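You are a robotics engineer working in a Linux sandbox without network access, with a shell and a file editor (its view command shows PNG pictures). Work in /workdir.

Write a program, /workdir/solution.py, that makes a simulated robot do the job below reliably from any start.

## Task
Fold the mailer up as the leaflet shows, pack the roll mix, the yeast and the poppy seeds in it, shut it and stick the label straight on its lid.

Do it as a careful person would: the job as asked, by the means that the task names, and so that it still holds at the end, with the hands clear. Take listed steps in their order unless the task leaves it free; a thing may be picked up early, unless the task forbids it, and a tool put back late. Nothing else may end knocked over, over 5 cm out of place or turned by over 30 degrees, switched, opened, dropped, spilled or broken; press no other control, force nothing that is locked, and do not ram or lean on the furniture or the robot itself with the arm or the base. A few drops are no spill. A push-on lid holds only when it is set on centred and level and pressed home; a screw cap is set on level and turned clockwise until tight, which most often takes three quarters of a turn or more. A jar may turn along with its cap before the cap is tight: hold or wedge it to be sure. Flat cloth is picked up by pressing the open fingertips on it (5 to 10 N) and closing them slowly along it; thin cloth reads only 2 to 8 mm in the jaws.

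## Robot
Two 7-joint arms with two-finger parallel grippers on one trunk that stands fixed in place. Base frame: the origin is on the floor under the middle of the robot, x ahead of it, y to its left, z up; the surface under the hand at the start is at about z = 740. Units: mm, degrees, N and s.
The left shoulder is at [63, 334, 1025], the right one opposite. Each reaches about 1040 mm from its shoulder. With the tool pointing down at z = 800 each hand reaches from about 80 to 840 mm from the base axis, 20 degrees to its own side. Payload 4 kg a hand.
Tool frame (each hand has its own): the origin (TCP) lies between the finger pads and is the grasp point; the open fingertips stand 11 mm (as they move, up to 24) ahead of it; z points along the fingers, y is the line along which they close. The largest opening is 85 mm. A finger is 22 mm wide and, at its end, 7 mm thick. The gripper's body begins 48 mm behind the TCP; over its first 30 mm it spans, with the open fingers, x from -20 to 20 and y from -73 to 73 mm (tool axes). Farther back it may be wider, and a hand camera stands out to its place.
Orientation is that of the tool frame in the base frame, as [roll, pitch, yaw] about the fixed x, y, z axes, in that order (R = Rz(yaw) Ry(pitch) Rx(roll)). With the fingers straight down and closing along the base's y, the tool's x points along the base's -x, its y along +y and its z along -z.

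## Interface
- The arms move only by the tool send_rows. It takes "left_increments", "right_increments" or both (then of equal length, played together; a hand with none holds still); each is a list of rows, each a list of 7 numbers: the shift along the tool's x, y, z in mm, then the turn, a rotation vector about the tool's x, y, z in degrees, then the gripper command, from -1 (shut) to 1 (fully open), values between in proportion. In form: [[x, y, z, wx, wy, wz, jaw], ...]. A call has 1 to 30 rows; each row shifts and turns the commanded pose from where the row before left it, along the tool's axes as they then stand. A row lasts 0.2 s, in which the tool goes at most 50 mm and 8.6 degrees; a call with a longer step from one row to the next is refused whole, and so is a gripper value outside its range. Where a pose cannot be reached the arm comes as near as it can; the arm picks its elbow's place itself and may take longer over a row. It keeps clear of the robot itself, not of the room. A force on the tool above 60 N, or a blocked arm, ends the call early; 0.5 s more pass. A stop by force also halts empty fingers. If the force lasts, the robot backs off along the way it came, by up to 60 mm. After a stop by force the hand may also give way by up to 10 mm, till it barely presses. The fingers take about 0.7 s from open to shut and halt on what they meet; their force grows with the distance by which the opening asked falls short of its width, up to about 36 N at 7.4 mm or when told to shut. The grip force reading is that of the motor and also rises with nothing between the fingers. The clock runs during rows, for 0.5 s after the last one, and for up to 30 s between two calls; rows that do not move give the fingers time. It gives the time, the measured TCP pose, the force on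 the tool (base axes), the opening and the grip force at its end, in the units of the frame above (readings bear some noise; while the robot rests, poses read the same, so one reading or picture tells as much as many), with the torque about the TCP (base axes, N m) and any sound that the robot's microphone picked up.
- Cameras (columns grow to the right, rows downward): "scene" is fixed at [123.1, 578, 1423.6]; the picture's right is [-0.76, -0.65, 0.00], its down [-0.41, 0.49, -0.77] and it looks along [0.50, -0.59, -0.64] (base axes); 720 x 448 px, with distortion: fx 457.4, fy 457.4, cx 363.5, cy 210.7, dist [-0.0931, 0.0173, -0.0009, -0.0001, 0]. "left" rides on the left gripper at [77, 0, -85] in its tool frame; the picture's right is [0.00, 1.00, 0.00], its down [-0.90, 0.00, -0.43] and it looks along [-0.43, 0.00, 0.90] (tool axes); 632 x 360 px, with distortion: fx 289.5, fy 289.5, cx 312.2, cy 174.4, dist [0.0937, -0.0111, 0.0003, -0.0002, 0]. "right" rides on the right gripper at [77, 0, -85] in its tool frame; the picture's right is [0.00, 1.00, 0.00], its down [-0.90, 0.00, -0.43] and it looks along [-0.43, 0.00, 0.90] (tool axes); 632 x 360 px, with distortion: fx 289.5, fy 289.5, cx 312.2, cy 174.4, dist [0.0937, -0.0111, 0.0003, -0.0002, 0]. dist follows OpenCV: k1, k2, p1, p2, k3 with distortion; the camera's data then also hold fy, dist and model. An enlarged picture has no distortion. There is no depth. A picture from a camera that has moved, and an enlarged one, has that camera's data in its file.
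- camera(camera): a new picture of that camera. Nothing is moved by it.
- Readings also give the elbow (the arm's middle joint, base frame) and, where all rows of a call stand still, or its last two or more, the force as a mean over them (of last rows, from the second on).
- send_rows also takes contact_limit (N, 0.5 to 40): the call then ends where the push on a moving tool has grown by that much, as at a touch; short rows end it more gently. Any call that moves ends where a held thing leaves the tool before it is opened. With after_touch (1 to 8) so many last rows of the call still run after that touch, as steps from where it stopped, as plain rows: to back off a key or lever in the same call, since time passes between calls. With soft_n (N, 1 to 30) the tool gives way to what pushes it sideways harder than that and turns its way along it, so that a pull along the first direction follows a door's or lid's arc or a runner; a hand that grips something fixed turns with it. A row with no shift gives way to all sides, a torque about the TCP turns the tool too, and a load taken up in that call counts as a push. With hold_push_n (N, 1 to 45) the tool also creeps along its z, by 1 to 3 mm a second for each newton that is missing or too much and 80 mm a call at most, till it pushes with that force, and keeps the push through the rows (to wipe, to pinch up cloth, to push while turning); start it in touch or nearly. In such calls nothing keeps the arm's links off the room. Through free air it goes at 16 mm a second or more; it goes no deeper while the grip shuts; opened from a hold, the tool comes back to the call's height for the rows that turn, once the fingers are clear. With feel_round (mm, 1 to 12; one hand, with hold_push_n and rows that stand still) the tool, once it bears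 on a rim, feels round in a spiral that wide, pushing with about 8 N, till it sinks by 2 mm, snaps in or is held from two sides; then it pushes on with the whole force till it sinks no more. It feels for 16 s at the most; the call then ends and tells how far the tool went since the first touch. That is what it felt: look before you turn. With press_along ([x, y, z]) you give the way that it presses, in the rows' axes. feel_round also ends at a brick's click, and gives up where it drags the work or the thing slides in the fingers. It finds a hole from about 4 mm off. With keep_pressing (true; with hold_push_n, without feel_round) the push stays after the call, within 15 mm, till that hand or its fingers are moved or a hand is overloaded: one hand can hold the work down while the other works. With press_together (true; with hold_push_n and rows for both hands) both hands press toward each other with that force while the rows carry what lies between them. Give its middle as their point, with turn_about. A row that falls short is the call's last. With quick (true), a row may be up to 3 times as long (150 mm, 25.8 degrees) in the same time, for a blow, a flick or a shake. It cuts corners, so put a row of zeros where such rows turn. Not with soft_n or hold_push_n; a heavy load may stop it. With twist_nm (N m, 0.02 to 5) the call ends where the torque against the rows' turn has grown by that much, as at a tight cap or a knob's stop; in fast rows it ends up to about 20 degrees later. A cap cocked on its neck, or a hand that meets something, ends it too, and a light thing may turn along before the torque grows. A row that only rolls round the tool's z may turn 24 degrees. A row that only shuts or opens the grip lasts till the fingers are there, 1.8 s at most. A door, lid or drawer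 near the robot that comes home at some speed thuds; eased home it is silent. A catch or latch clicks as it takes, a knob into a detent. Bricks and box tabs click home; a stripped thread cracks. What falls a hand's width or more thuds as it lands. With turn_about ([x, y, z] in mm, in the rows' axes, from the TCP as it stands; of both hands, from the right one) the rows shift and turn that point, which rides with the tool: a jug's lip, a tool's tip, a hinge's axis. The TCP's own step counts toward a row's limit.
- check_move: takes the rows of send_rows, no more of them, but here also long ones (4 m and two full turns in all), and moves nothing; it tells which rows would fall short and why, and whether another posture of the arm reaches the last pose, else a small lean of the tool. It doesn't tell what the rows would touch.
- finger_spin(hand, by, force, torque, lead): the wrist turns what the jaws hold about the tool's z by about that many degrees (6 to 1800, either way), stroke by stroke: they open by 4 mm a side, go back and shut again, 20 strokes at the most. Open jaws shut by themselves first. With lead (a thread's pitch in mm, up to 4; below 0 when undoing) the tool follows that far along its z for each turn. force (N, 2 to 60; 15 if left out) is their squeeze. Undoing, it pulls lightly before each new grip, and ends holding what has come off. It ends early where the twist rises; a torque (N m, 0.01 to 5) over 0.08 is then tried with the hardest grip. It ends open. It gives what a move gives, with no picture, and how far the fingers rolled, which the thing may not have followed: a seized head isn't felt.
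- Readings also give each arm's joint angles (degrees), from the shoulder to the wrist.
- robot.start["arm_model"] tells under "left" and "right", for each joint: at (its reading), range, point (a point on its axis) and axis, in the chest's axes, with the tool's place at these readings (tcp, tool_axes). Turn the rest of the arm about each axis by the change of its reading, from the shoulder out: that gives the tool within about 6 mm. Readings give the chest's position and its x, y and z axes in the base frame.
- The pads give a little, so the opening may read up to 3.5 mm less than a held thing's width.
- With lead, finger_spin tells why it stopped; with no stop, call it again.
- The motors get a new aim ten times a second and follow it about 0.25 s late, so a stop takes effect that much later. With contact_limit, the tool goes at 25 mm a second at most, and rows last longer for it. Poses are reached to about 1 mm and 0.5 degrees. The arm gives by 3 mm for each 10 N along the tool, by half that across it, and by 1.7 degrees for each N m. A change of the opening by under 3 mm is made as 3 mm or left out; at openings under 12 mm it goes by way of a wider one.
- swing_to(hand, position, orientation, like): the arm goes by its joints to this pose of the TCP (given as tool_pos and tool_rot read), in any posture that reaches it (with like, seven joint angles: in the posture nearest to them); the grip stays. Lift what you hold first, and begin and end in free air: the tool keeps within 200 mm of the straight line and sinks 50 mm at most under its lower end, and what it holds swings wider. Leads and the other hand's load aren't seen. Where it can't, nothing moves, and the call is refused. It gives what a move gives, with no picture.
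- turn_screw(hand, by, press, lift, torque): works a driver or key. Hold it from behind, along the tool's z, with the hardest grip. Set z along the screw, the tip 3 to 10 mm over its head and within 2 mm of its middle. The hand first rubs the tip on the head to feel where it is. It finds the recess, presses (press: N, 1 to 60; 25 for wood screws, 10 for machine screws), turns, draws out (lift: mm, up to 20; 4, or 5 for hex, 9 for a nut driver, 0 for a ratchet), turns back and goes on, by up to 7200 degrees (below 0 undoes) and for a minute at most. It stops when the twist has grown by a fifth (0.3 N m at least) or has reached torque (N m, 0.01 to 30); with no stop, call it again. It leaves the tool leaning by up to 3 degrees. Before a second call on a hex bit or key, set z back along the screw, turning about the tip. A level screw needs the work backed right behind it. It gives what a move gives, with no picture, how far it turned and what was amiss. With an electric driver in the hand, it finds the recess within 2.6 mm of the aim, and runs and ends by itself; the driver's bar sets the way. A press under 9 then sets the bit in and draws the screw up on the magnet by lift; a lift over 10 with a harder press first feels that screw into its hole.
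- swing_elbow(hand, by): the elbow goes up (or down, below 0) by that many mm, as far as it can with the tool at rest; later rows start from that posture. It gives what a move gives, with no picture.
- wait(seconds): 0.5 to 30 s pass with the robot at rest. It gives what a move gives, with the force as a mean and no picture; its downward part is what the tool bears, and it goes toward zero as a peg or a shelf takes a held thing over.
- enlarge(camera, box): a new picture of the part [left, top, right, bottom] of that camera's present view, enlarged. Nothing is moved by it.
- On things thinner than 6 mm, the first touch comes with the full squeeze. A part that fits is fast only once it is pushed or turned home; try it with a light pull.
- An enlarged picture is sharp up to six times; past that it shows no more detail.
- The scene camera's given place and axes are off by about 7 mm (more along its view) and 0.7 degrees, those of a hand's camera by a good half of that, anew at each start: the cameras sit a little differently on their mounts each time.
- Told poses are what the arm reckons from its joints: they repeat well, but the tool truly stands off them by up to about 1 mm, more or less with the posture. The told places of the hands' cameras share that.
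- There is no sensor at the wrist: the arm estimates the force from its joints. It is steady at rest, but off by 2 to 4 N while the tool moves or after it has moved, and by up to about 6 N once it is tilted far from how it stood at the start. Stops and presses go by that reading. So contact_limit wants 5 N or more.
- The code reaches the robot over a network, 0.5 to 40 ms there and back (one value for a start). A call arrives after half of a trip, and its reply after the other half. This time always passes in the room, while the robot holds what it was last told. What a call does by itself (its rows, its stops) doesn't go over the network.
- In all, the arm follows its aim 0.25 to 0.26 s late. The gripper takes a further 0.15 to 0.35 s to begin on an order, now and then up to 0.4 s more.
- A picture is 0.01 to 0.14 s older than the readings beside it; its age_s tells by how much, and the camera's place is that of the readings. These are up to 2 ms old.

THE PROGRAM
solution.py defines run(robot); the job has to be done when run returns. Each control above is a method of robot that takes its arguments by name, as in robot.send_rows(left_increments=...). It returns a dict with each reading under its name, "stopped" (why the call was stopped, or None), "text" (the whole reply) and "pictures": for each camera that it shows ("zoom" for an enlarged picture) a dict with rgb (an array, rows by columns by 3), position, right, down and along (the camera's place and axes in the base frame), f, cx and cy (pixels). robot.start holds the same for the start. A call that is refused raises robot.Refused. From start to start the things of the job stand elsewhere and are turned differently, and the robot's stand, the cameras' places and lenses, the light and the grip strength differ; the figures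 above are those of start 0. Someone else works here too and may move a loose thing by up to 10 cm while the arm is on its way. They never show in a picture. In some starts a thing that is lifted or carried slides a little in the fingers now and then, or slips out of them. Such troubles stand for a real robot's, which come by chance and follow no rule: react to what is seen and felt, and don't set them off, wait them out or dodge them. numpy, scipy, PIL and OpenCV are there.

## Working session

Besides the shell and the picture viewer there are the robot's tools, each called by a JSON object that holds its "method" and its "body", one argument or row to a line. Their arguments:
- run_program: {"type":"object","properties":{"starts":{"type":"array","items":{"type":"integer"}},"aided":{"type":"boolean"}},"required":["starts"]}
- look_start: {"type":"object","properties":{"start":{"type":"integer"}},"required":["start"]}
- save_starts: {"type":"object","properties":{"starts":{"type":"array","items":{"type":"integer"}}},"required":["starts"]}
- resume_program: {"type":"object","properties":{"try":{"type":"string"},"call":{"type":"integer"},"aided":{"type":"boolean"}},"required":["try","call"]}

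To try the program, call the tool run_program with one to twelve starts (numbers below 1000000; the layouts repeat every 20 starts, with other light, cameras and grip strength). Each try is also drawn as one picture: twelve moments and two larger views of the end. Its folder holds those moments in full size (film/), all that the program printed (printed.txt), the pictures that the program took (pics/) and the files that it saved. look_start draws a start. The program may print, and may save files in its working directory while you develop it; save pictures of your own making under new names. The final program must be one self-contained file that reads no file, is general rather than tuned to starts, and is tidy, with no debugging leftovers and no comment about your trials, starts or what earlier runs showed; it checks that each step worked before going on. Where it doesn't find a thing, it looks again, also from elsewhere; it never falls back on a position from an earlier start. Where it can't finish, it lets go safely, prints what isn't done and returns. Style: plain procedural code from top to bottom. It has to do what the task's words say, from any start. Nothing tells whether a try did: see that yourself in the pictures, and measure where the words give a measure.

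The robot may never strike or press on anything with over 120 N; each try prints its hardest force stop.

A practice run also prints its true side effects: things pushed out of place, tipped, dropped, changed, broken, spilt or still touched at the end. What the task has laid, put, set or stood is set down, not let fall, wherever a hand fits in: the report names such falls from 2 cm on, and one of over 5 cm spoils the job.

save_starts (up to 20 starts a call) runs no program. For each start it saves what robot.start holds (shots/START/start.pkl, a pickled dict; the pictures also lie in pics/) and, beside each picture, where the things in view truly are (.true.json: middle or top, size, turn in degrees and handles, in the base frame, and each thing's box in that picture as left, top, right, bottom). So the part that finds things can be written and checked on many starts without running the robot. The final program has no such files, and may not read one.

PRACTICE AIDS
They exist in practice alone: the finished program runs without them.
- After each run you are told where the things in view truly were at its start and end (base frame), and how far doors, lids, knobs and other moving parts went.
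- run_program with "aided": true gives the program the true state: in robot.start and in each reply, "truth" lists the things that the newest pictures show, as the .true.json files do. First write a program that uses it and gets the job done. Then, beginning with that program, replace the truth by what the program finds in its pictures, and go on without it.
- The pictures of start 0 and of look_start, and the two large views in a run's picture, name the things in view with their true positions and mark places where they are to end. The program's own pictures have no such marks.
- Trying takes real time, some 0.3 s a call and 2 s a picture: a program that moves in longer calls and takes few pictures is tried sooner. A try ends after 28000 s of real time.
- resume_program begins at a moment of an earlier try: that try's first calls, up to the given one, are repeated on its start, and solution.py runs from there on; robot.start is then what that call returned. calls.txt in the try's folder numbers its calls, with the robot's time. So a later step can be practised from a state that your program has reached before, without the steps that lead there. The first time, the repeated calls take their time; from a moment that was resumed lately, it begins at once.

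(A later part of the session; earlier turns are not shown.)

```bash
cd /workdir; cat dev/core.py dev/devtools.py dev/main.py dev/mk.sh
```

```text
import re

import numpy as np
import cv2
from scipy.optimize import least_squares
from scipy.spatial.transform import Rotation

X, Y, Z = np.eye(3)
HANDS = {1: 'right', -1: 'left'}
JOINT_LIMITS = np.array([175, 126, 175, 145, 175, 117, 175.])
CAMERA = np.array([77, 0, -85.])
state = {}


class Failed(Exception):
    """A step did not work and cannot be put right."""


def vec(*values):
    return np.array(values, float)


def unit(v):
    v = np.asarray(v, float)
    return v / np.linalg.norm(v)


def turn(axis, degrees):
    return Rotation.from_rotvec(unit(axis) * np.radians(degrees)).as_matrix()


def sin(degrees):
    return np.sin(np.radians(degrees))


def cos(degrees):
    return np.cos(np.radians(degrees))


def wrap(degrees, period=360):
    return (degrees + period / 2) % period - period / 2


# ---------------------------------------------------------------- the arms

def measured(s):
    reply, name = state['reply'], HANDS[s]
    return (np.array(reply[name + '_tool_pos'], float),
            Rotation.from_euler('xyz', reply[name + '_tool_rot'], degrees=True).as_matrix())


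def force(s):
    return np.array(state['reply'][HANDS[s] + '_wrist_force'], float)


def opening(s):
    return state['reply'][HANDS[s] + '_gripper_width']


def begin(robot):
    state.clear()
    state.update(robot=robot, reply=robot.start, table=740.0, clicks=0, creases={}, packs={})
    state['mount'] = {s: np.zeros(6) for s in HANDS}
    state['card'] = {s: vec(0.22, 0.36) for s in HANDS}
    state['aim'] = {s: measured(s) for s in HANDS}
    state['jaw'] = {s: float(np.clip(opening(s), 0, 85)) for s in HANDS}


def tip_length(width):
    """How far the fingertips stand ahead of the tool's origin at an opening."""
    return np.sqrt(57.5 ** 2 - (width / 2 - 5.5) ** 2) - 33.2


def blend(a, b, k):
    swing = Rotation.from_matrix(a[1].T @ b[1]).as_rotvec()
    return a[0] + (b[0] - a[0]) * k, a[1] @ Rotation.from_rotvec(swing * k).as_matrix()


def row_count(a, b, step, angle):
    swing = np.degrees(Rotation.from_matrix(a[1].T @ b[1]).magnitude())
    return int(np.ceil(max(1, np.linalg.norm(b[0] - a[0]) / step, swing / angle) - 1e-6))


def send(tracks, carrying=False, **options):
    """Play one pose per row. A hand without a track gets rows that stand still, so that it keeps its push.

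    Returns False if a touch that was asked for ended the move or if a carried thing was lost."""
    count = max(len(track) for track in tracks.values())
    tracks = {s: tracks.get(s, [state['aim'][s]] * count) for s in HANDS}
    first = 0
    while first < count:
        rows, last = {}, min(count, first + 30)
        for s, name in HANDS.items():
            rows[name + '_increments'] = [
                [*(a[1].T @ (b[0] - a[0])).round(5).tolist(),
                 *Rotation.from_matrix(a[1].T @ b[1]).as_rotvec(degrees=True).round(5).tolist(), state['jaw'][s] / 42.5 - 1]
                for a, b in zip([state['aim'][s]] + tracks[s][first:last], tracks[s][first:last])]
        reply = state['reply'] = state['robot'].send_rows(**rows, **options)
        trace(reply, tracks)  # DEV
        state['clicks'] += sum(line.count('click') for line in reply['text'].splitlines() if line.startswith('heard'))
        why = reply['stopped'] or ('out of reach' if 'out of reach' in reply['text'] else None)
        if why is None:
            state['aim'].update({s: tracks[s][last - 1] for s in HANDS})
            first = last
            continue
        for s in HANDS:
            if np.linalg.norm(force(s)) < 15 or 'limit' in why:
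                state['aim'][s] = measured(s)
        if 'as much as was asked' in why or ('left the tool' in why and carrying):
            return False
        if 'left the tool' not in why:
            raise Failed('an arm was stopped: ' + why)
        first = min(count - 1, first + int(re.search(r'row (\d+)', why).group(1)) - 1)
        move_both({s: [tracks[s][first]] for s in HANDS}, step=20)
        first += 1
    return True


def move_both(ways, step=40, angle=8, **options):
    """Take each hand through its list of poses; the lists are equally long and played together."""
    tracks = {s: [] for s in ways}
    for i in range(len(next(iter(ways.values())))):
        starts = {s: ways[s][i - 1] if i else state['aim'][s] for s in ways}
        count = max(row_count(starts[s], ways[s][i], step, angle) for s in ways)
        for s in ways:
            tracks[s] += [blend(starts[s], ways[s][i], (k + 1) / count) for k in range(count)]
    return send(tracks, **options)


def move(s, *poses, **options):
    return move_both({s: poses}, **options)


def shift(s, by, **options):
    position, axes = state['aim'][s]
    return move(s, (position + by, axes), **options)


def stay(seconds):
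    return send({1: [state['aim'][1]] * max(1, round(seconds / 0.2))})


def set_jaw(s, width):
    state['jaw'][s] = float(width)
    stay(1.2)


def posture(s, pose, swivel):
    """Joint angles for a tool pose with the elbow swung outward by so many degrees, or None."""
    position, axes = pose
    shoulder = vec(60, -330 * s, 1025)
    wrist = position - 309.5 * axes[:, 2]
    span = np.linalg.norm(wrist - shoulder)
    if not 235 < span < 730:
        return None
    line = (wrist - shoulder) / span
    along = (420.8 ** 2 - 314.3 ** 2 + span ** 2) / (2 * span)
    elbow = shoulder + along * line + np.sqrt(420.8 ** 2 - along ** 2) * (turn(line, s * swivel) @ unit(Z - line * line[2]))
    frame, angles = np.eye(3), []
    for link in (elbow - shoulder, wrist - elbow, axes[:, 2]):
        x, y, z = frame.T @ unit(link)
        about_z, about_y = np.degrees(np.arctan2(y, x)), np.degrees(np.arccos(np.clip(z, -1, 1)))
        frame = frame @ turn(Z, about_z) @ turn(Y, about_y)
        angles += [about_z, about_y]
    x, y, _ = -frame.T @ axes[:, 0]
    return vec(*angles, np.degrees(np.arctan2(y, x))) * [s, 1, -s, 1, -s, 1, -s]


def best_swivel(s, poses):
    """The elbow's place that keeps the joints farthest from their ends through these poses, and that margin."""
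    best = (-np.inf, 20, -180)
    for swivel in range(-20, 71, 10):
        joints = [posture(s, pose, swivel) for pose in poses]
        if any(q is None for q in joints):
            continue
        margin = (JOINT_LIMITS - np.abs(np.unwrap(joints, period=360, axis=0))).min()
        best = max(best, (min(margin, 20) - 0.2 * abs(swivel - 20), swivel, margin))
    return best[1:]


def swing(s, *poses):
    """Go by the joints to the first pose, in a posture that also suits the others."""
    position, axes = poses[0]
    swivel, margin = best_swivel(s, poses)
    like = posture(s, poses[0], swivel)
    if like is None:
        raise Failed('a pose is out of reach')
    state['reply'] = state['robot'].swing_to(
        hand=HANDS[s], position=position.tolist(), like=like.tolist(),
        orientation=Rotation.from_matrix(axes).as_euler('xyz', degrees=True).tolist())
    trace(state['reply'], None, f'swing {s} sw {swivel} margin {margin:.0f}' if margin < 8 else None)  # DEV
    state['aim'][s] = poses[0]


# ---------------------------------------------------------------- poses in the mailer's frame
# u points to the mailer's right, v to its back (the lid), z up; the origin is on the table under the base's middle.

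def set_mailer(x, y, yaw):
    state['origin'], state['frame'] = vec(x, y, state['table']), turn(Z, yaw)


def mailer_pose():
    return vec(*state['origin'][:2], np.degrees(np.arctan2(state['frame'][1, 0], state['frame'][0, 0])))


def to_world(point):
    return state['origin'] + state['frame'] @ np.asarray(point, float)


def to_mailer(point):
    return state['frame'].T @ (point - state['origin'])


def stance(camera, lean_u=0, lean_v=0):
    """Tool axes: the hand leans from its fingertips toward +u and +v by these angles, its camera stands out that way."""
    z = -unit([np.tan(np.radians(lean_u)), np.tan(np.radians(lean_v)), 1])
    x = unit(np.asarray(camera, float) - z * (z @ camera))
    return np.column_stack([x, np.cross(z, x), z])


def spot(axes, width=0, lead=None, pad=None):
    """A point of the fingertips in the tool's frame: their middle, the middle of the outer edge that leads
    in a direction, or the end of the pad that faces a direction."""
    point = vec(0, 0, tip_length(width))
    if lead is not None:
        x, y, _ = axes.T @ np.asarray(lead, float)
        point += [11 * np.sign(x), 0, 0] if abs(x) > abs(y) else [0, (7 + width / 2) * np.sign(y), 0]
    if pad is not None:
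        point[1] -= width / 2 * np.sign(axes[:, 1] @ pad)
    return point


def at(point, axes, width=0, **which):
    world = state['frame'] @ axes
    return to_world(point) - world @ spot(axes, width, **which), world


def tip(s, width=0, **which):
    position, axes = measured(s)
    return to_mailer(position + axes @ spot(state['frame'].T @ axes, width, **which))


def push(s):
    """The force with which a hand pushes, in the mailer's frame."""
    return -state['frame'].T @ force(s)


def park_pose(s, axes):
    return vec(400, np.clip(state['origin'][1] - s * 330, -520, 520), state['table'] + 290), axes


def park(s):
    position, axes = state['aim'][s]
    rest = park_pose(s, axes)
    move(s, (vec(*position[:2], max(position[2], rest[0][2] - 100)), axes), rest)


def upright(axes):
    """The tool's axes when it points straight down with its camera toward the same side."""
    return stance(axes[:, 0] * [1, 1, 0])


def move_in_frame(s, by, **options):
    return shift(s, state['frame'] @ np.asarray(by, float), **options)


def above(pose, height):
    return pose[0] + Z * height, pose[1]


def press_down(newtons, *hands):
    """Press the fingertips, which stand just over the work, straight down on it."""
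    stay(0.4)
    free = {s: force(s) for s in hands}
    inward = {s: unit((vec(60, -330 * s, 0) - state['aim'][s][0]) * [1, 1, 0]) for s in hands}
    steps = {s: -Z * (4 + newtons / 6) + inward[s] * newtons / 20 for s in hands}
    for _ in range(7):
        move_both({s: [(state['aim'][s][0] + steps[s], state['aim'][s][1])] for s in hands}, step=5)
        loads = {s: force(s) - free[s] for s in hands}
        if all(abs(newtons - load[2]) < 3 and np.hypot(*load[:2]) < 3 for load in loads.values()):
            return
        for s, load in loads.items():
            depth = np.clip((newtons - load[2]) / 2.2, -8, 9)
            steps[s] = -Z * depth + inward[s] * depth * 0.3 + load * [0.25, 0.25, 0]


def rise(height, *hands):
    """Take hands straight up until their fingertips are this far over the table."""
    ways = {}
    for s in hands:
        position, axes = measured(s)[0], state['aim'][s][1]
        lacking = state['table'] + height - (position + axes @ spot(axes, state['jaw'][s]))[2]
        ways[s] = [(position + Z * min(5, max(lacking, 0)), axes), (position + Z * max(lacking, 0), axes)]
    move_both(ways, step=30)


# ---------------------------------------------------------------- DEV
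import time as _time, pickle as _pickle, base64 as _b64, copy as _copy, traceback as _tb
np.set_printoptions(suppress=True, linewidth=250, precision=1)
_D = {'n': 0, 'T': {}, 'poses': [], 'step': '', 'last': []}
OVERRIDE = True
def note(*a):
    with open('log.txt', 'a') as f: print(round(state['reply']['time']), *a, file=f)
def trace(r, tracks, extra=None):
    rem = [l[:170] for l in r['text'].split('\n') if not l.startswith(('time', 'left_', 'right_', 'chest', 'left joints', 'right joints', 'stops so far'))]
    if extra: rem.append(extra)
    if rem: note('  !', [x.replace('the held thing left the tool; the commanded pose is now the measured one', 'LEFT')[:130] for x in rem])
    if tracks and 'origin' in state: _D['poses'].append((_D['step'], mailer_pose(), dict(state['jaw']), tracks))
def truth(*cams):
    T = {}
    for c in cams or ('scene',):
        T.update({t['name']: t for t in state['robot'].camera(camera=c).get('truth', [])})
    return T
def short(n): return ''.join(w[0] for w in n.split()).upper().replace('M', '', 1)
def _angles(T):
    last = state.setdefault('true angles', {}); out = []
    for n, t in sorted(T.items()):
        if 'now' in t and abs(t['now'] - last.get(n, 0)) > 0.9: out.append(f"{short(n)}={t['now']:.0f}"); last[n] = t['now']
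    return ' '.join(out)
def snapshot(): return _copy.deepcopy({k: v for k, v in state.items() if k not in ('robot', 'reply', 'room', 'bare')})
def keep(s, r):
    _D['n'] += 1; _D['T'] = {t['name']: t for t in r.get('truth', [])}; _D['last'].append(_D['n'])
    p = dict(r['pictures'][HANDS[s]]); p['rgb'] = cv2.imencode('.png', p['rgb'])[1]
    _pickle.dump(dict(hand=s, pic=p, truth=_D['T'], reply={k: v for k, v in state['reply'].items() if k != 'pictures' and k != 'truth'}, state=snapshot(), step=_D['step']), open(f"p{_D['n']:03d}_{_D['step']}.pkl", 'wb'))
TRUE = {'front': 'front wall', 'back': 'back wall', 'tuck': 'tuck flap', 'left wing': 'left lid wing', 'right wing': 'right lid wing'}
def compare(before, found):
    values, doubt, matched, loose = state['fit']; T = _D['T']
    if 'mailer' not in T:
        note(f"look p{_D['n']} {found} m={matched:.2f} {values[:3]}", ' '.join(f"{short('m ' + n)}={v:.0f}~{d:.0f}" for n, v, d in zip(loose, values[3:], doubt[3:]))); return found
    m = T['mailer']; true = vec(*m['centre'][:2], m['yaw']); e = values[:3] - true; e[2] = wrap(e[2]); out = []
    for n, v, d in zip(loose, values[3:], doubt[3:]):
        t = T.get('mailer ' + TRUE.get(n, n), {}).get('now')
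        if t is None or abs(t) > 2 or abs(v) > 3: out.append(f"{short('m ' + n)}={v:.0f}~{d:.0f}/{'?' if t is None else round(t)}")
        if OVERRIDE and t is not None and abs(t - v) > 8: state['creases'][n] = (t, 4); out[-1] += '!'
    bad = not found or np.hypot(*e[:2]) > 4 or abs(e[2]) > 2
    note(f"look p{_D['n']} {'BAD ' if bad else ''}m={matched:.2f} at {true} err {e}", *out)
    if bad and OVERRIDE: set_mailer(*true); return True
    return found
def log(tag, *cams, snap=False):
    T = truth(*cams) if 'truth' in state['reply'] or state.get('aided') else {}
    i = lambda v: ','.join(f'{x + 0.01:.0f}' for x in v); m = T.get('mailer')
    note(tag, 'R', i(tip(1, state['jaw'][1])), 'f', i(push(1)), 'L', i(tip(-1, state['jaw'][-1])), 'f', i(push(-1)), '|', _angles(T), '|',
         *((i(to_mailer(np.array(m['centre']))), round(wrap(m['yaw'] - mailer_pose()[2])), m['tilt']) if m else ()))
    if snap: shot(tag)
    return T
def where(tag, name, *cams):
    t = truth(*cams).get(name) if state.get('aided') else None
    if t: note(tag, name, 'true', t['centre'], t['yaw'], 'in mailer', to_mailer(np.array(t['centre'])), round(wrap(t['yaw'] - mailer_pose()[2], 180)), 'tilt', t['tilt'])
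def shot(tag, size=230, point=(0, 20, 60)):
    from PIL import Image
    p = state['scene']; d = to_world(point) - p['position']; z = d @ p['along']
    x, y, w = p['cx'] + p['f'] * (d @ p['right']) / z, p['cy'] + p['f'] * (d @ p['down']) / z, p['f'] * size / z
    x, y = np.clip(x, w, 720 - w), np.clip(y, w * .625, 448 - w * .625)
    r = state['robot'].enlarge(camera='scene', box=[int(x - w), int(y - w * .625), int(x + w), int(y + w * .625)])
    state['n'] = state.get('n', 0) + 1
    Image.fromarray(r['pictures']['zoom']['rgb']).save(f"s{state['n']:02d}_{tag.split()[0]}.png")
class Counted:
    def __init__(s, robot, n): s.r, s.n, s.start, s.Refused = robot, n, robot.start, robot.Refused
    def __getattr__(s, k):
        def f(**kw):
            s.n += 1
            return getattr(s.r, k)(**kw)
        return f
def dev_run(robot, steps):
    t0 = _time.time()
    names = [f.__name__ for f in steps]
    if RESUME:
        import zlib
        name, n, saved = _pickle.loads(zlib.decompress(_b64.b64decode(RESUME)))
        state.update(saved); state['robot'] = Counted(robot, n); state['reply'] = robot.start; _D['n'] = 500
        steps = steps[names.index(name):] if name in names else steps[names.index(saved['last']) + 1:]
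    else:
        begin(Counted(robot, 0)); state['aided'] = 'truth' in robot.start
        state['scene'] = {k: v for k, v in robot.start['pictures']['scene'].items() if k != 'rgb'}
    def ck(name):
        _pickle.dump((name, state['robot'].n, {k: v for k, v in state.items() if k not in ('robot', 'reply')}), open(f'ck_{name}.pkl', 'wb'))
    try:
        for f in steps:
            ck(f.__name__); _D['step'] = f.__name__; note('==', f.__name__)
            f()
            state['last'] = f.__name__
            if f.__name__ == STOP: break
        ck('end'); print('done', round(_time.time() - t0))
    except Exception as e:
        print('FAILED in', _D['step'], repr(e)[:150]); note('FAILED', _tb.format_exc()[-900:])
        if 'origin' in state: log('failed', 'scene', 'left', 'right', snap=True)
    _pickle.dump(_D['poses'], open('poses.pkl', 'wb'))


STEPS = [(f, '') for f in (survey, place_blank, lift_front_wall, break_back_crease, crease_back_wall, crease_front_wall, left_ears, right_ears, right_wall, right_roll, left_wall, left_roll, pack_all, left_wing, right_wing, crease_tuck, shut_lid, make_room_for_label, take_label, lay_label, press_label)]
#!/bin/sh
# [STOP=step] mk.sh [runnumber start step]  -> solution.py ; with args embeds that checkpoint and prints try + call
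cd /workdir/dev
python3 - "$@" > /tmp/resume.py <<'Q'
import sys,glob,pickle,base64,zlib,os
print('STOP =',repr(os.environ.get('STOP')))
if len(sys.argv)>3:
    d='/workdir/runs/%03d_start%s'%(int(sys.argv[1]),sys.argv[2]); b=open(f'{d}/ck_{sys.argv[3]}.pkl','rb').read()
    print('RESUME =',repr(base64.b64encode(zlib.compress(b)).decode())); print('try',d.split('/')[-1],'call',pickle.loads(b)[1],file=sys.stderr)
else: print('RESUME = None')
Q
cat core.py devtools.py /tmp/resume.py see.py place.py fold.py pack.py shut.py label.py main.py > ../solution.py
echo "def run(robot): dev_run(robot, [f for f, _ in STEPS])" >> ../solution.py; python3 -m py_compile ../solution.py; python3 /workdir/dev/undef.py ../solution.py; date +%T
```

```bash
cd /workdir; cat dev/see.py dev/place.py
```

```text
# ---------------------------------------------------------------- the shapes of things

def slab(outline, low, high):
    """The corners of a convex plate, padded to a common count."""
    outline = list(outline) + [outline[-1]] * (8 - len(outline))
    return np.array([(u, v, z) for z in (low, high) for u, v in outline], float)


def rectangle(left, right, near, far):
    return [(left, near), (right, near), (right, far), (left, far)]


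def mailer_panels():
    """For each panel of the blank: the panel that it hangs on, a point of that crease, its direction, and the corners."""
    panels = {'base': (None, (0, 0), X, rectangle(-98, 98, -59, 59)),
              'front': ('base', (0, -59), -X, rectangle(-95, 95, -116, -59)),
              'back': ('base', (0, 59), X, rectangle(-95, 95, 59, 117)),
              'lid': ('back', (0, 117), X, rectangle(-87, 87, 117, 231.7)),
              'tuck': ('lid', (0, 231.7), X, [(-82, 231.7), (82, 231.7), (82, 262), (76, 277), (61, 283), (-61, 283), (-76, 277), (-82, 262)])}
    for s, side in HANDS.items():
        for name, parent, outline in (
                ('front ear', 'front', [(95, -62), (149.5, -62), (149.5, -100), (124, -113.5), (95, -115)]),
                ('back ear', 'back', [(95, 62), (149.5, 62), (149.5, 100), (124, 113.5), (95, 115)]),
                ('wing', 'lid', [(87, 121), (103, 128), (118, 141), (129, 155), (135, 169), (135, 208), (87, 225)]),
                ('outer wall', 'base', rectangle(98, 156.4, -60, 60)),
                ('wall top', side + ' outer wall', rectangle(156.4, 163.2, -56, 56)),
                ('inner wall', side + ' wall top', [(163.2, -56), (218.3, -53), (218.3, 53), (163.2, 56)])):
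            panels[f'{side} {name}'] = (parent, (outline[0][0] * s, 0), -Y * s, [(u * s, v) for u, v in outline])
    return {name: (parent, vec(*point, 1.5), axis, slab(outline, 0, 3)) for name, (parent, point, axis, outline) in panels.items()}


PANELS = mailer_panels()
CELL = 4.0
GRID = np.meshgrid(np.arange(60, 1060, CELL), np.arange(-800, 800, CELL), indexing='ij')


def mailer_shape(angles):
    """The corners of all panels in the mailer's frame, with the creases at these angles."""
    frames = {None: (np.eye(3), np.zeros(3))}
    for name, (parent, point, axis, _) in PANELS.items():
        axes, origin = frames[parent]
        bend = cv2.Rodrigues(axis * np.radians(angles.get(name, 0)))[0]
        frames[name] = axes @ bend, origin + axes @ (point - bend @ point)
    return np.array([PANELS[name][3] @ frames[name][0].T + frames[name][1] for name in PANELS])


def box_shape(length, width, height, foot=0):
    return slab(rectangle(-length / 2, length / 2, -width / 2, width / 2), foot, height)[None]


def placed(shape, place):
    """A shape that stands on the table at x, y and yaw."""
    x, y, yaw = place[:3]
    return shape @ np.array([[cos(yaw), sin(yaw), 0], [-sin(yaw), cos(yaw), 0], [0, 0, 1]]) + [x, y, state['table']]


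def hand_shape(s, whole):
    """Blocks that enclose a hand's fingers and knuckles and, for the whole hand, its camera and the forearm."""
    position, axes = measured(s)
    gap = max(opening(s), 0) / 2
    ahead = tip_length(2 * gap)
    blocks = [slab(rectangle(-13, 13, k * (gap - 2), k * (gap + 15)), ahead - 42, ahead + 2) for k in (1, -1)]
    blocks += [slab(rectangle(-20, 20, k * (gap - 8), k * (gap + 45)), -60, ahead - 36) for k in (1, -1)]
    if whole:
        blocks += [slab(rectangle(-50, 100, -50, 50), -175, -80), slab(rectangle(-45, 45, -65, 65), -100, -45),
                   slab(rectangle(-50, 50, -50, 50), -240, -175)]
    return np.array(blocks) @ axes.T + position


# ---------------------------------------------------------------- pictures

def in_camera(picture, points, mount=None):
    mount = state['mount'][picture['hand']] if mount is None else mount
    return ((points - picture['position']) @ picture['axes'] - mount[:3]) @ cv2.Rodrigues(np.radians(mount[3:]))[0]


def project(picture, points, mount=None):
    local = in_camera(picture, points, mount)
    return local[..., :2] / np.maximum(local[..., 2:], 8) * picture['focal'] + picture['centre']


def draw(corners, size, scale=1):
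    """The mask of convex solids whose corners are given in pixels."""
    mask = np.zeros((size[0] // scale, size[1] // scale), np.uint8)
    for solid in (((corners + 0.5) / scale - 0.5) * 8).round().astype(np.int32):
        cv2.fillConvexPoly(mask, cv2.convexHull(solid), 1, shift=3)
    return mask


def sample(image, pixels):
    pixels = pixels.astype(np.float32)
    return cv2.remap(image, pixels[..., 0], pixels[..., 1], cv2.INTER_LINEAR)


def develop(s, shot):
    """A camera's picture without the lens's distortion, with its colours apart from their brightness."""
    lens = np.array([[shot['f'], 0, shot['cx']], [0, shot.get('fy', shot['f']), shot['cy']], [0, 0, 1]])
    rgba = np.dstack([shot['rgb'], np.ones(shot['rgb'].shape[:2])]).astype(np.float32)
    rgba = cv2.undistort(rgba, lens, np.array(shot.get('dist', np.zeros(5)), float))
    red, green, blue = np.log(cv2.GaussianBlur(rgba[..., :3], (0, 0), 1.1) + 3).transpose(2, 0, 1)
    picture = dict(hand=s, position=np.array(shot['position']), axes=np.column_stack([shot['right'], shot['down'], shot['along']]),
                   focal=lens.diagonal()[:2], centre=lens[:2, 2], rgb=cv2.GaussianBlur(rgba[..., :3], (0, 0), 0.7),
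                   red=red - green, yellow=green - blue, light=green)
    hands = np.vstack([hand_shape(s, False), hand_shape(-s, True)])
    hands = hands[in_camera(picture, hands)[..., 2].max(1) > 30]
    picture['seen'] = cv2.erode(((rgba[..., 3] > 0.99) > draw(project(picture, hands), green.shape)).astype(np.float32), np.ones((5, 5)))
    return picture


def photograph(s):
    stay(0.4)
    reply = state['robot'].camera(camera=HANDS[s])
    keep(s, reply)  # DEV
    return develop(s, reply['pictures'][HANDS[s]])


def ramp(values, low, high):
    return np.clip((values - low) / (high - low), 0, 1)


def likeness(picture, thing):
    """How much each pixel has the colour of a thing, from 0 to 1."""
    if thing not in picture:
        red, yellow = (picture[tint] - card for tint, card in zip(('red', 'yellow'), state['card'][picture['hand']]))
        if thing == 'card':
            like = ramp(yellow - red, -0.125, -0.035) * ramp(yellow, -0.19, -0.11) * ramp(yellow - red, 0.36, 0.28)
        elif thing == 'wood':
            light = picture['light'] - np.percentile(picture['light'], 80)
            like = (red > -0.1) & (yellow - red < -0.06) & (light < -0.1) & (light > -1.7)
        elif thing == 'yeast':
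            like = ramp(yellow - red, 0.16, 0.36)
        elif thing == 'poppy seeds':
            like = ramp(red + yellow, -0.5, -0.7) * ramp(picture['light'], 3.6, 4)
        else:
            like = ramp(red, -0.04, -0.1) * ramp(yellow, 0.05, -0.05) * ramp(picture['light'], 4.75, 5.05)
        picture[thing] = like.astype(np.float32)
    return picture[thing]


def agreement(pictures, thing, solids):
    """How many more pixels inside the outline of these solids have the thing's colour than lack it."""
    total = 0
    for picture in pictures:
        if thing + ' votes' not in picture:
            votes = (2 * likeness(picture, thing) - 1) * picture['seen']
            picture[thing + ' votes'] = cv2.resize(votes, (votes.shape[1] // 2, votes.shape[0] // 2), interpolation=cv2.INTER_AREA)
        mask = draw(project(picture, solids), picture['seen'].shape, 2)
        total += 4 * cv2.mean(picture[thing + ' votes'], mask)[0] * cv2.countNonZero(mask)
    return total


def find_edges(picture, thing, corners, reach):
    """Search across a drawn outline for the thing's edge.

    Returns how each point of the outline that was matched follows from the corners, the outline's normal there,
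    the edge's distance along that normal from the picture's corner, and the share of the visible outline that was matched."""
    size, flat = picture['seen'].shape, corners.reshape(-1, 2)
    mixes, normals = [], []
    for first, solid in zip(range(0, len(flat), corners.shape[1]), corners):
        hull = first + cv2.convexHull(solid.astype(np.float32), returnPoints=False)[:, 0]
        for a, b in zip(hull, np.roll(hull, -1)):
            side = flat[b] - flat[a]
            count = int(min(np.hypot(*side) / 4, 150))
            mixes += [(a, b, (k + 0.5) / count) for k in range(count)]
            normals += [unit([side[1], -side[0]]) for _ in range(min(count, 1))] * count
    mixes, normals = np.reshape(mixes, (-1, 3)), np.reshape(normals, (-1, 2))
    points = on_outline(corners, mixes)
    steps = np.arange(-reach - 3, reach + 3.1, 0.5)
    lines = points[:, None] + normals[:, None] * steps[:, None]
    free = np.zeros(0, bool) if not len(mixes) else (
        (sample(picture['seen'], lines).min(1) > 0.99)
        & (sample(draw(corners, size), points[:, None] + normals[:, None] * vec(2, 4.5)[:, None]).max(1) == 0))
    if not free.any():
        return mixes[free], normals[free], np.zeros(0), 0
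    mixes, normals, points, lines = mixes[free], normals[free], points[free], lines[free]
    like, rgb = sample(likeness(picture, thing), lines), sample(picture['rgb'], lines)
    gate = np.clip(like[:, 1:-11] + like[:, :-12] - like[:, 11:-1] - like[:, 12:], 0, 2) / 2
    strength = gate ** 2 * (np.linalg.norm(rgb[:, 5:-7] - rgb[:, 7:-5], axis=2) + 6)
    best = strength.argmax(1)[:, None]
    weight = np.maximum(strength - 0.6 * strength.max(1, keepdims=True), 0) * (abs(np.arange(strength.shape[1]) - best) <= 4) + 1e-9
    offset = weight @ steps[6:-6] / weight.sum(1)
    good = (np.take_along_axis(gate, best, 1)[:, 0] > 0.4) & (abs(offset) < reach - 0.3)
    return mixes[good], normals[good], ((points * normals).sum(1) + offset)[good], len(good)


def on_outline(corners, mixes):
    flat, share = corners.reshape(-1, 2), mixes[:, 2:]
    return flat[mixes[:, 0].astype(int)] * (1 - share) + flat[mixes[:, 1].astype(int)] * share


def fit(pictures, thing, outlines, guess, spread, reaches=(12, 7, 4, 3)):
    """Refine the numbers that describe a thing until its outlines, one for each picture, lie on its edges.

    Returns the numbers, their uncertainty and the share of the visible outline that was matched."""
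    guess, spread = np.array(guess, float), np.array(spread, float)
    values = guess.copy()
    for reach in reaches:
        edges = [find_edges(picture, thing, corners, reach) for picture, corners in zip(pictures, outlines(values))]

        def misses(values):
            return np.concatenate([(on_outline(corners, mixes) * normals).sum(1) - distance
                                   for corners, (mixes, normals, distance, _) in zip(outlines(values), edges)])

        miss = misses(values)
        slopes = np.column_stack([(misses(values + step) - miss) * 20 for step in np.diag(spread / 20)])
        change = np.zeros(len(values))
        for _ in range(8):
            weighted = slopes.T / (1 + ((miss + slopes @ change) / (reach / 4)) ** 2) / 4
            normal = weighted @ slopes + np.eye(len(values))
            change = -np.linalg.solve(normal, weighted @ miss + (values - guess) / spread)
        values += change * spread
    matched = (abs(miss + slopes @ change) < 1.8).sum() / max(1, sum(edge[3] for edge in edges))
    return values, spread * np.sqrt(np.linalg.inv(normal).diagonal()), matched


# ---------------------------------------------------------------- finding things

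def top_view(pictures, thing, height=0):
    """How much a level plane has a thing's colour, as the mean of the pictures, and where it is seen at all."""
    points = np.dstack([*GRID, np.full(GRID[0].shape, state['table'] + height)])
    total, count = 0, 0
    for picture in pictures:
        pixels = project(picture, points)
        seen = sample(picture['seen'], pixels) > 0.99
        total, count = total + sample(likeness(picture, thing), pixels) * seen, count + seen
    return (total / np.maximum(count, 1)).astype(np.float32), count > 0


def on_grid(points):
    return (points[..., 1::-1] - [GRID[1][0, 0], GRID[0][0, 0]]) / CELL


def footprint(shape, place, margin=0):
    mask = draw(on_grid(placed(shape, place)), GRID[0].shape)
    return clearance(mask == 0) <= margin


def clearance(free):
    return cv2.distanceTransform(free.astype(np.uint8), cv2.DIST_L2, 5) * CELL


def locate(pictures, thing, shape, yaws, allowed=True):
    """The place where a shape's plan best covers a patch of a thing's colour, and how well it does, up to 1."""
    like, seen = top_view(pictures, thing, shape[..., 2].max())
    half = int(np.hypot(shape[..., 0], shape[..., 1]).max() / CELL) + 6
    best = (-np.inf,)
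    for yaw in yaws:
        plan = draw(placed(shape, (0, 0, yaw))[..., 1::-1] / CELL + half, (2 * half + 1,) * 2).astype(np.float32)
        rim = cv2.dilate(plan, np.ones((11, 11))) - cv2.dilate(plan, np.ones((5, 5)))
        score = cv2.filter2D((like - 0.5) * seen, -1, plan / plan.sum() - rim / rim.sum(), borderType=cv2.BORDER_CONSTANT) * allowed
        best = max(best, (score.max(), GRID[0].flat[score.argmax()], GRID[1].flat[score.argmax()], yaw))
    return vec(*best[1:]), best[0]


def find(pictures, thing, shape, yaws, allowed=True):
    """The place of a rigid thing on the table, or None."""
    place, score = locate(pictures, thing, shape, yaws, allowed)
    place, doubt, matched = fit(pictures, thing, lambda values: [project(picture, placed(shape, values)) for picture in pictures],
                                place, [8, 8, 10], (14, 8, 5, 3))
    note(f'find {thing} {place} score {score:.2f} matched {matched:.2f} doubt {doubt}')  # DEV
    return place if score > 0.55 and matched > 0.5 and doubt[:2].max() < 3 else None


def calibrate(pictures):
    """Find the flat blank in views from several sides, and by it how each camera truly sits and how it shows card."""
    blank = mailer_shape({})
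    place, _ = locate(pictures, 'card', blank, range(-180, 180, 4))
    tints = {s: [] for s in HANDS}
    for picture in pictures:
        inside = draw(project(picture, placed(blank, place)), picture['seen'].shape) * picture['seen'] > 0
        tints[picture['hand']] += list(zip(picture['red'][inside], picture['yellow'][inside]))
        del picture['card']
    state['card'].update({s: np.median(tints[s], 0) for s in HANDS if len(tints[s]) > 2000})

    def outlines(values):
        mounts = {1: values[3:9], -1: values[9:]}
        return [project(picture, placed(blank, values), mounts[picture['hand']]) for picture in pictures]

    values, _, matched = fit(pictures, 'card', outlines, [*place] + [0] * 12,
                             [20, 20, 6] + [3, 3, 4, 0.4, 0.4, 0.4] * 2, (14, 10, 7, 4, 3, 3))
    note(f'calibrate {values} {matched:.2f}')  # DEV
    if matched < 0.75:
        return False
    state['mount'] = {1: values[3:9], -1: values[9:]}
    set_mailer(*values[:3])
    return True


def expect(spread, angles):
    """Note at about what angles creases now stand; the next looks measure those that have a spread."""
    state['creases'].update({name: (angle, spread) for name, angle in angles.items()})


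def angle_of(crease):
    return state['creases'][crease][0]


def match_mailer(pictures, widely):
    """Fit the mailer's place and its creases' angles to the pictures."""
    angles = {name: angle for name, (angle, _) in state['creases'].items()}
    loose = [name for name, (_, spread) in state['creases'].items() if spread]
    guess = vec(*mailer_pose(), *[angles[name] for name in loose])
    spread = vec(8, 8, 3, *[state['creases'][name][1] for name in loose])

    def solids(values):
        return placed(mailer_shape({**angles, **dict(zip(loose, values[3:]))}), values)

    if widely:
        shape, shifts = mailer_shape(angles), range(-140, 141, 20)
        guess[:3] = max((guess[:3] + [x, y, yaw] for x in shifts for y in shifts for yaw in range(-30, 31, 15)),
                        key=lambda place: agreement(pictures, 'card', placed(shape, place)))
    values = guess
    for scale in (2, 1, 0.5):
        for step in np.diag(spread * scale):
            values = max((values + step * k for k in (0, 1, -1, 2, -2)),
                         key=lambda v: agreement(pictures, 'card', solids(v)) - 15 * (((v - guess) / spread) ** 2).sum())
    values, doubt, matched = fit(pictures, 'card', lambda v: [project(picture, solids(v)) for picture in pictures], values, spread, (8, 5, 3, 3))
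    state['fit'] = (values, doubt, matched, loose)  # DEV
    if matched < 0.6 or doubt[:2].max() > 2.5:
        return False
    set_mailer(*values[:3])
    state['creases'].update({name: (angle, min(before, 3 + 2 * after))
                             for name, angle, before, after in zip(loose, values[3:], spread[3:], doubt[3:])})
    return True


def look(*hands):
    pictures = [photograph(s) for s in hands]
    before = snapshot()  # DEV
    found = match_mailer(pictures, False) or match_mailer(pictures, True)
    found = compare(before, found)  # DEV
    return found


def view(s):
    """Look at the mailer from above the hand's side of it, and from elsewhere if need be."""
    axes = upright(state['aim'][s][1])
    for u, v, z in ((150, 0, 265), (200, -70, 330), (170, 70, 330)):
        move(s, (to_world([u * s, v, z]), axes))
        if look(s):
            return
    raise Failed('the mailer is not seen')


def turn_hand(s, width, *poses):
    """Turn a hand at its parking place toward the work to come."""
    state['jaw'][s] = float(width)
    park(s)
    swing(s, park_pose(s, upright(poses[0][1])), *poses)


def prepare(s, width, *poses):
    turn_hand(s, width, *poses)
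    view(s)


# ---------------------------------------------------------------- making room

def zone(*rectangles):
    return np.array([slab(rectangle(*sides), 0, 1) for sides in rectangles])


# The room that the hands need round the mailer: free of fixtures, free of packs, and free for lifting the left side.
HAND_ROOM = zone((0, 272, -65, 65), (0, 250, -170, 170), (-100, 195, 0, 285))
FOLD_ROOM = zone((-235, 235, -75, 75), (-190, 190, -145, 145), (-150, 150, 0, 295))
SIDE_ROOM = zone((-262, 0, -80, 80), (-190, 190, -145, 145), (-150, 150, 0, 200))
# The cameras' first places: ahead, out to the hand's side, their heading and their lean.
SURVEY = ((520, 470, 90, -8), (600, 130, 0, -5), (520, -30, -90, 0))


def survey():
    """Look the table over from several sides."""
    for _ in range(3):
        pictures = []
        for s, places in ((1, SURVEY[:1]), (-1, SURVEY[::-1]), (1, SURVEY[1:])):
            for ahead, out, heading, lean in places:
                axes = turn(Z, -s * heading) @ stance(X, lean, 0)
                swing(s, (vec(ahead, -s * out, state['table'] + 450) - axes @ CAMERA, axes))
                pictures.append(photograph(s))
        if calibrate(pictures):
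            break
    else:
        raise Failed('the blank is not found')
    bare = (top_view(pictures, 'wood')[0] > 0.45) | footprint(mailer_shape({}), mailer_pose(), 12)
    for name in PACKS:
        state['packs'][name] = find_pack(name, pictures, clearance(~bare) < 50)
    bare = clearance(clearance(~(bare | packs_footprint(25))) < 9) > 9
    off_table = (bare[:, abs(GRID[1][0]) < 500].mean(1) < 0.55) & (GRID[0][:, 0] < state['origin'][0])
    state['edge'] = GRID[0][off_table, 0].max(initial=GRID[0].min()) + CELL / 2
    state['bare'] = bare | (GRID[0] < state['edge'] + 10)
    state['feeder'] = find_label(pictures)
    note('edge', state['edge'])  # DEV
    park(1)


def packs_footprint(margin, *but):
    return np.any([footprint(pack_shape(name), place, margin) for name, place in state['packs'].items()
                   if place is not None and name not in but] + [np.zeros(GRID[0].shape, bool)], 0)


def packs_within(area):
    return [name for name, place in state['packs'].items() if place is not None and (footprint(pack_shape(name), place) & area).any()]


def left_side_place(place):
    """The left arm cannot press the left wall home close to its shoulder; the mailer may have to go to the right for that."""
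    return vec(place[0], min(place[1], 65 + 0.8 * (place[0] - 410)), place[2])


def folding_room(place):
    return footprint(FOLD_ROOM, place) | footprint(SIDE_ROOM, left_side_place(place))


def next_stroke(place, goal, pivot):
    """Where one stroke takes the blank. A large turn is made in parts, about a pivot that has room round it."""
    twist = wrap(goal[2] - place[2])
    if abs(twist) <= 45:
        return vec(*goal[:2], place[2] + twist)
    middle = place[:2] + 60 * turn(Z, place[2])[:2, 1]
    yaw = place[2] + 45 * np.sign(twist) * (np.linalg.norm(middle - pivot) < 25)
    return vec(*(pivot - 60 * turn(Z, yaw)[:2, 1]), yaw)


def slide_blank(target):
    """Slide and turn the flat blank under the fingertips of both hands."""
    start = mailer_pose()
    points = np.array([(u * k, v, 0) for u, v in ((150, 0), (115, 85), (115, -85), (95, 185), (0, 215), (0, -85)) for k in (1, -1)], float)
    ends = np.array([placed(points, place) for place in (start, target)])
    off_table = ends[..., 0].min(0) < max(state['edge'] + 30, 280)
    downs = {s: at(points[np.argmin(s * ends[..., 1].sum(0) + 1e4 * off_table)] + Z * 7,
                   turn(Z, -(start[2] + target[2]) / 2) @ stance(-Y * s)) for s in HANDS}
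    for s in HANDS:
        if state['aim'][s][1][:, 0] @ downs[s][1][:, 0] < 0.5 or state['jaw'][s]:
            turn_hand(s, 0, downs[s])
    move_both({s: [above(downs[s], 150)] for s in HANDS})
    if not look(1, -1) or np.linalg.norm(mailer_pose() - start) > 12:
        return
    move_both({s: [downs[s]] for s in HANDS})
    press_down(11, 1, -1)
    held = {s: (to_mailer(state['aim'][s][0]), state['frame'].T @ state['aim'][s][1]) for s in HANDS}
    ways = {s: [] for s in HANDS}
    for k in np.linspace(0.14, 1.12, 8):
        set_mailer(*(start + (target - start) * [min(1.12, 1.5 * k), min(1.12, 1.5 * k), k]))
        for s in HANDS:
            ways[s].append((to_world(held[s][0]), state['frame'] @ held[s][1]))
    move_both(ways, step=12, angle=3)
    set_mailer(*target)
    rise(220, 1, -1)


def place_blank():
    """Bring the blank square in front of the robot, where the hands have room to fold it."""
    places = [vec(max(state['edge'] + 145, 410), y, -90) for y in range(-50, 201, 5)]
    goal = min(places, key=lambda place: 20 * (footprint(HAND_ROOM, place) > state['bare']).sum()
               + 60 * len(packs_within(folding_room(place))) + abs(place[1] - 20))
    room = np.minimum(clearance(state['bare']), 255) - 0.1 * np.hypot(GRID[0] - goal[0] - 60, GRID[1] - goal[1])
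    best = np.where(GRID[0] > max(state['edge'] + 170, 420), room, -np.inf).argmax()
    pivot = vec(GRID[0].flat[best], GRID[1].flat[best])
    note('goal', goal, 'pivot', pivot)  # DEV
    for _ in range(12):
        place, swept = mailer_pose(), folding_room(goal)
        if np.linalg.norm(place[:2] - goal[:2]) < 9 and abs(wrap(place[2] - goal[2])) < 3:
            return
        for _ in range(6):
            before, place = place, next_stroke(place, goal, pivot)
            for k in np.linspace(0.2, 1, 5):
                swept |= footprint(mailer_shape({}), before + (place - before) * k, 6)
        for name in packs_within(swept):
            park(1)
            set_aside(name, swept)
        slide_blank(next_stroke(mailer_pose(), goal, pivot))
        if not look(1, -1):
            park(1)
            view(-1)
    raise Failed('the blank cannot be brought into place')
```

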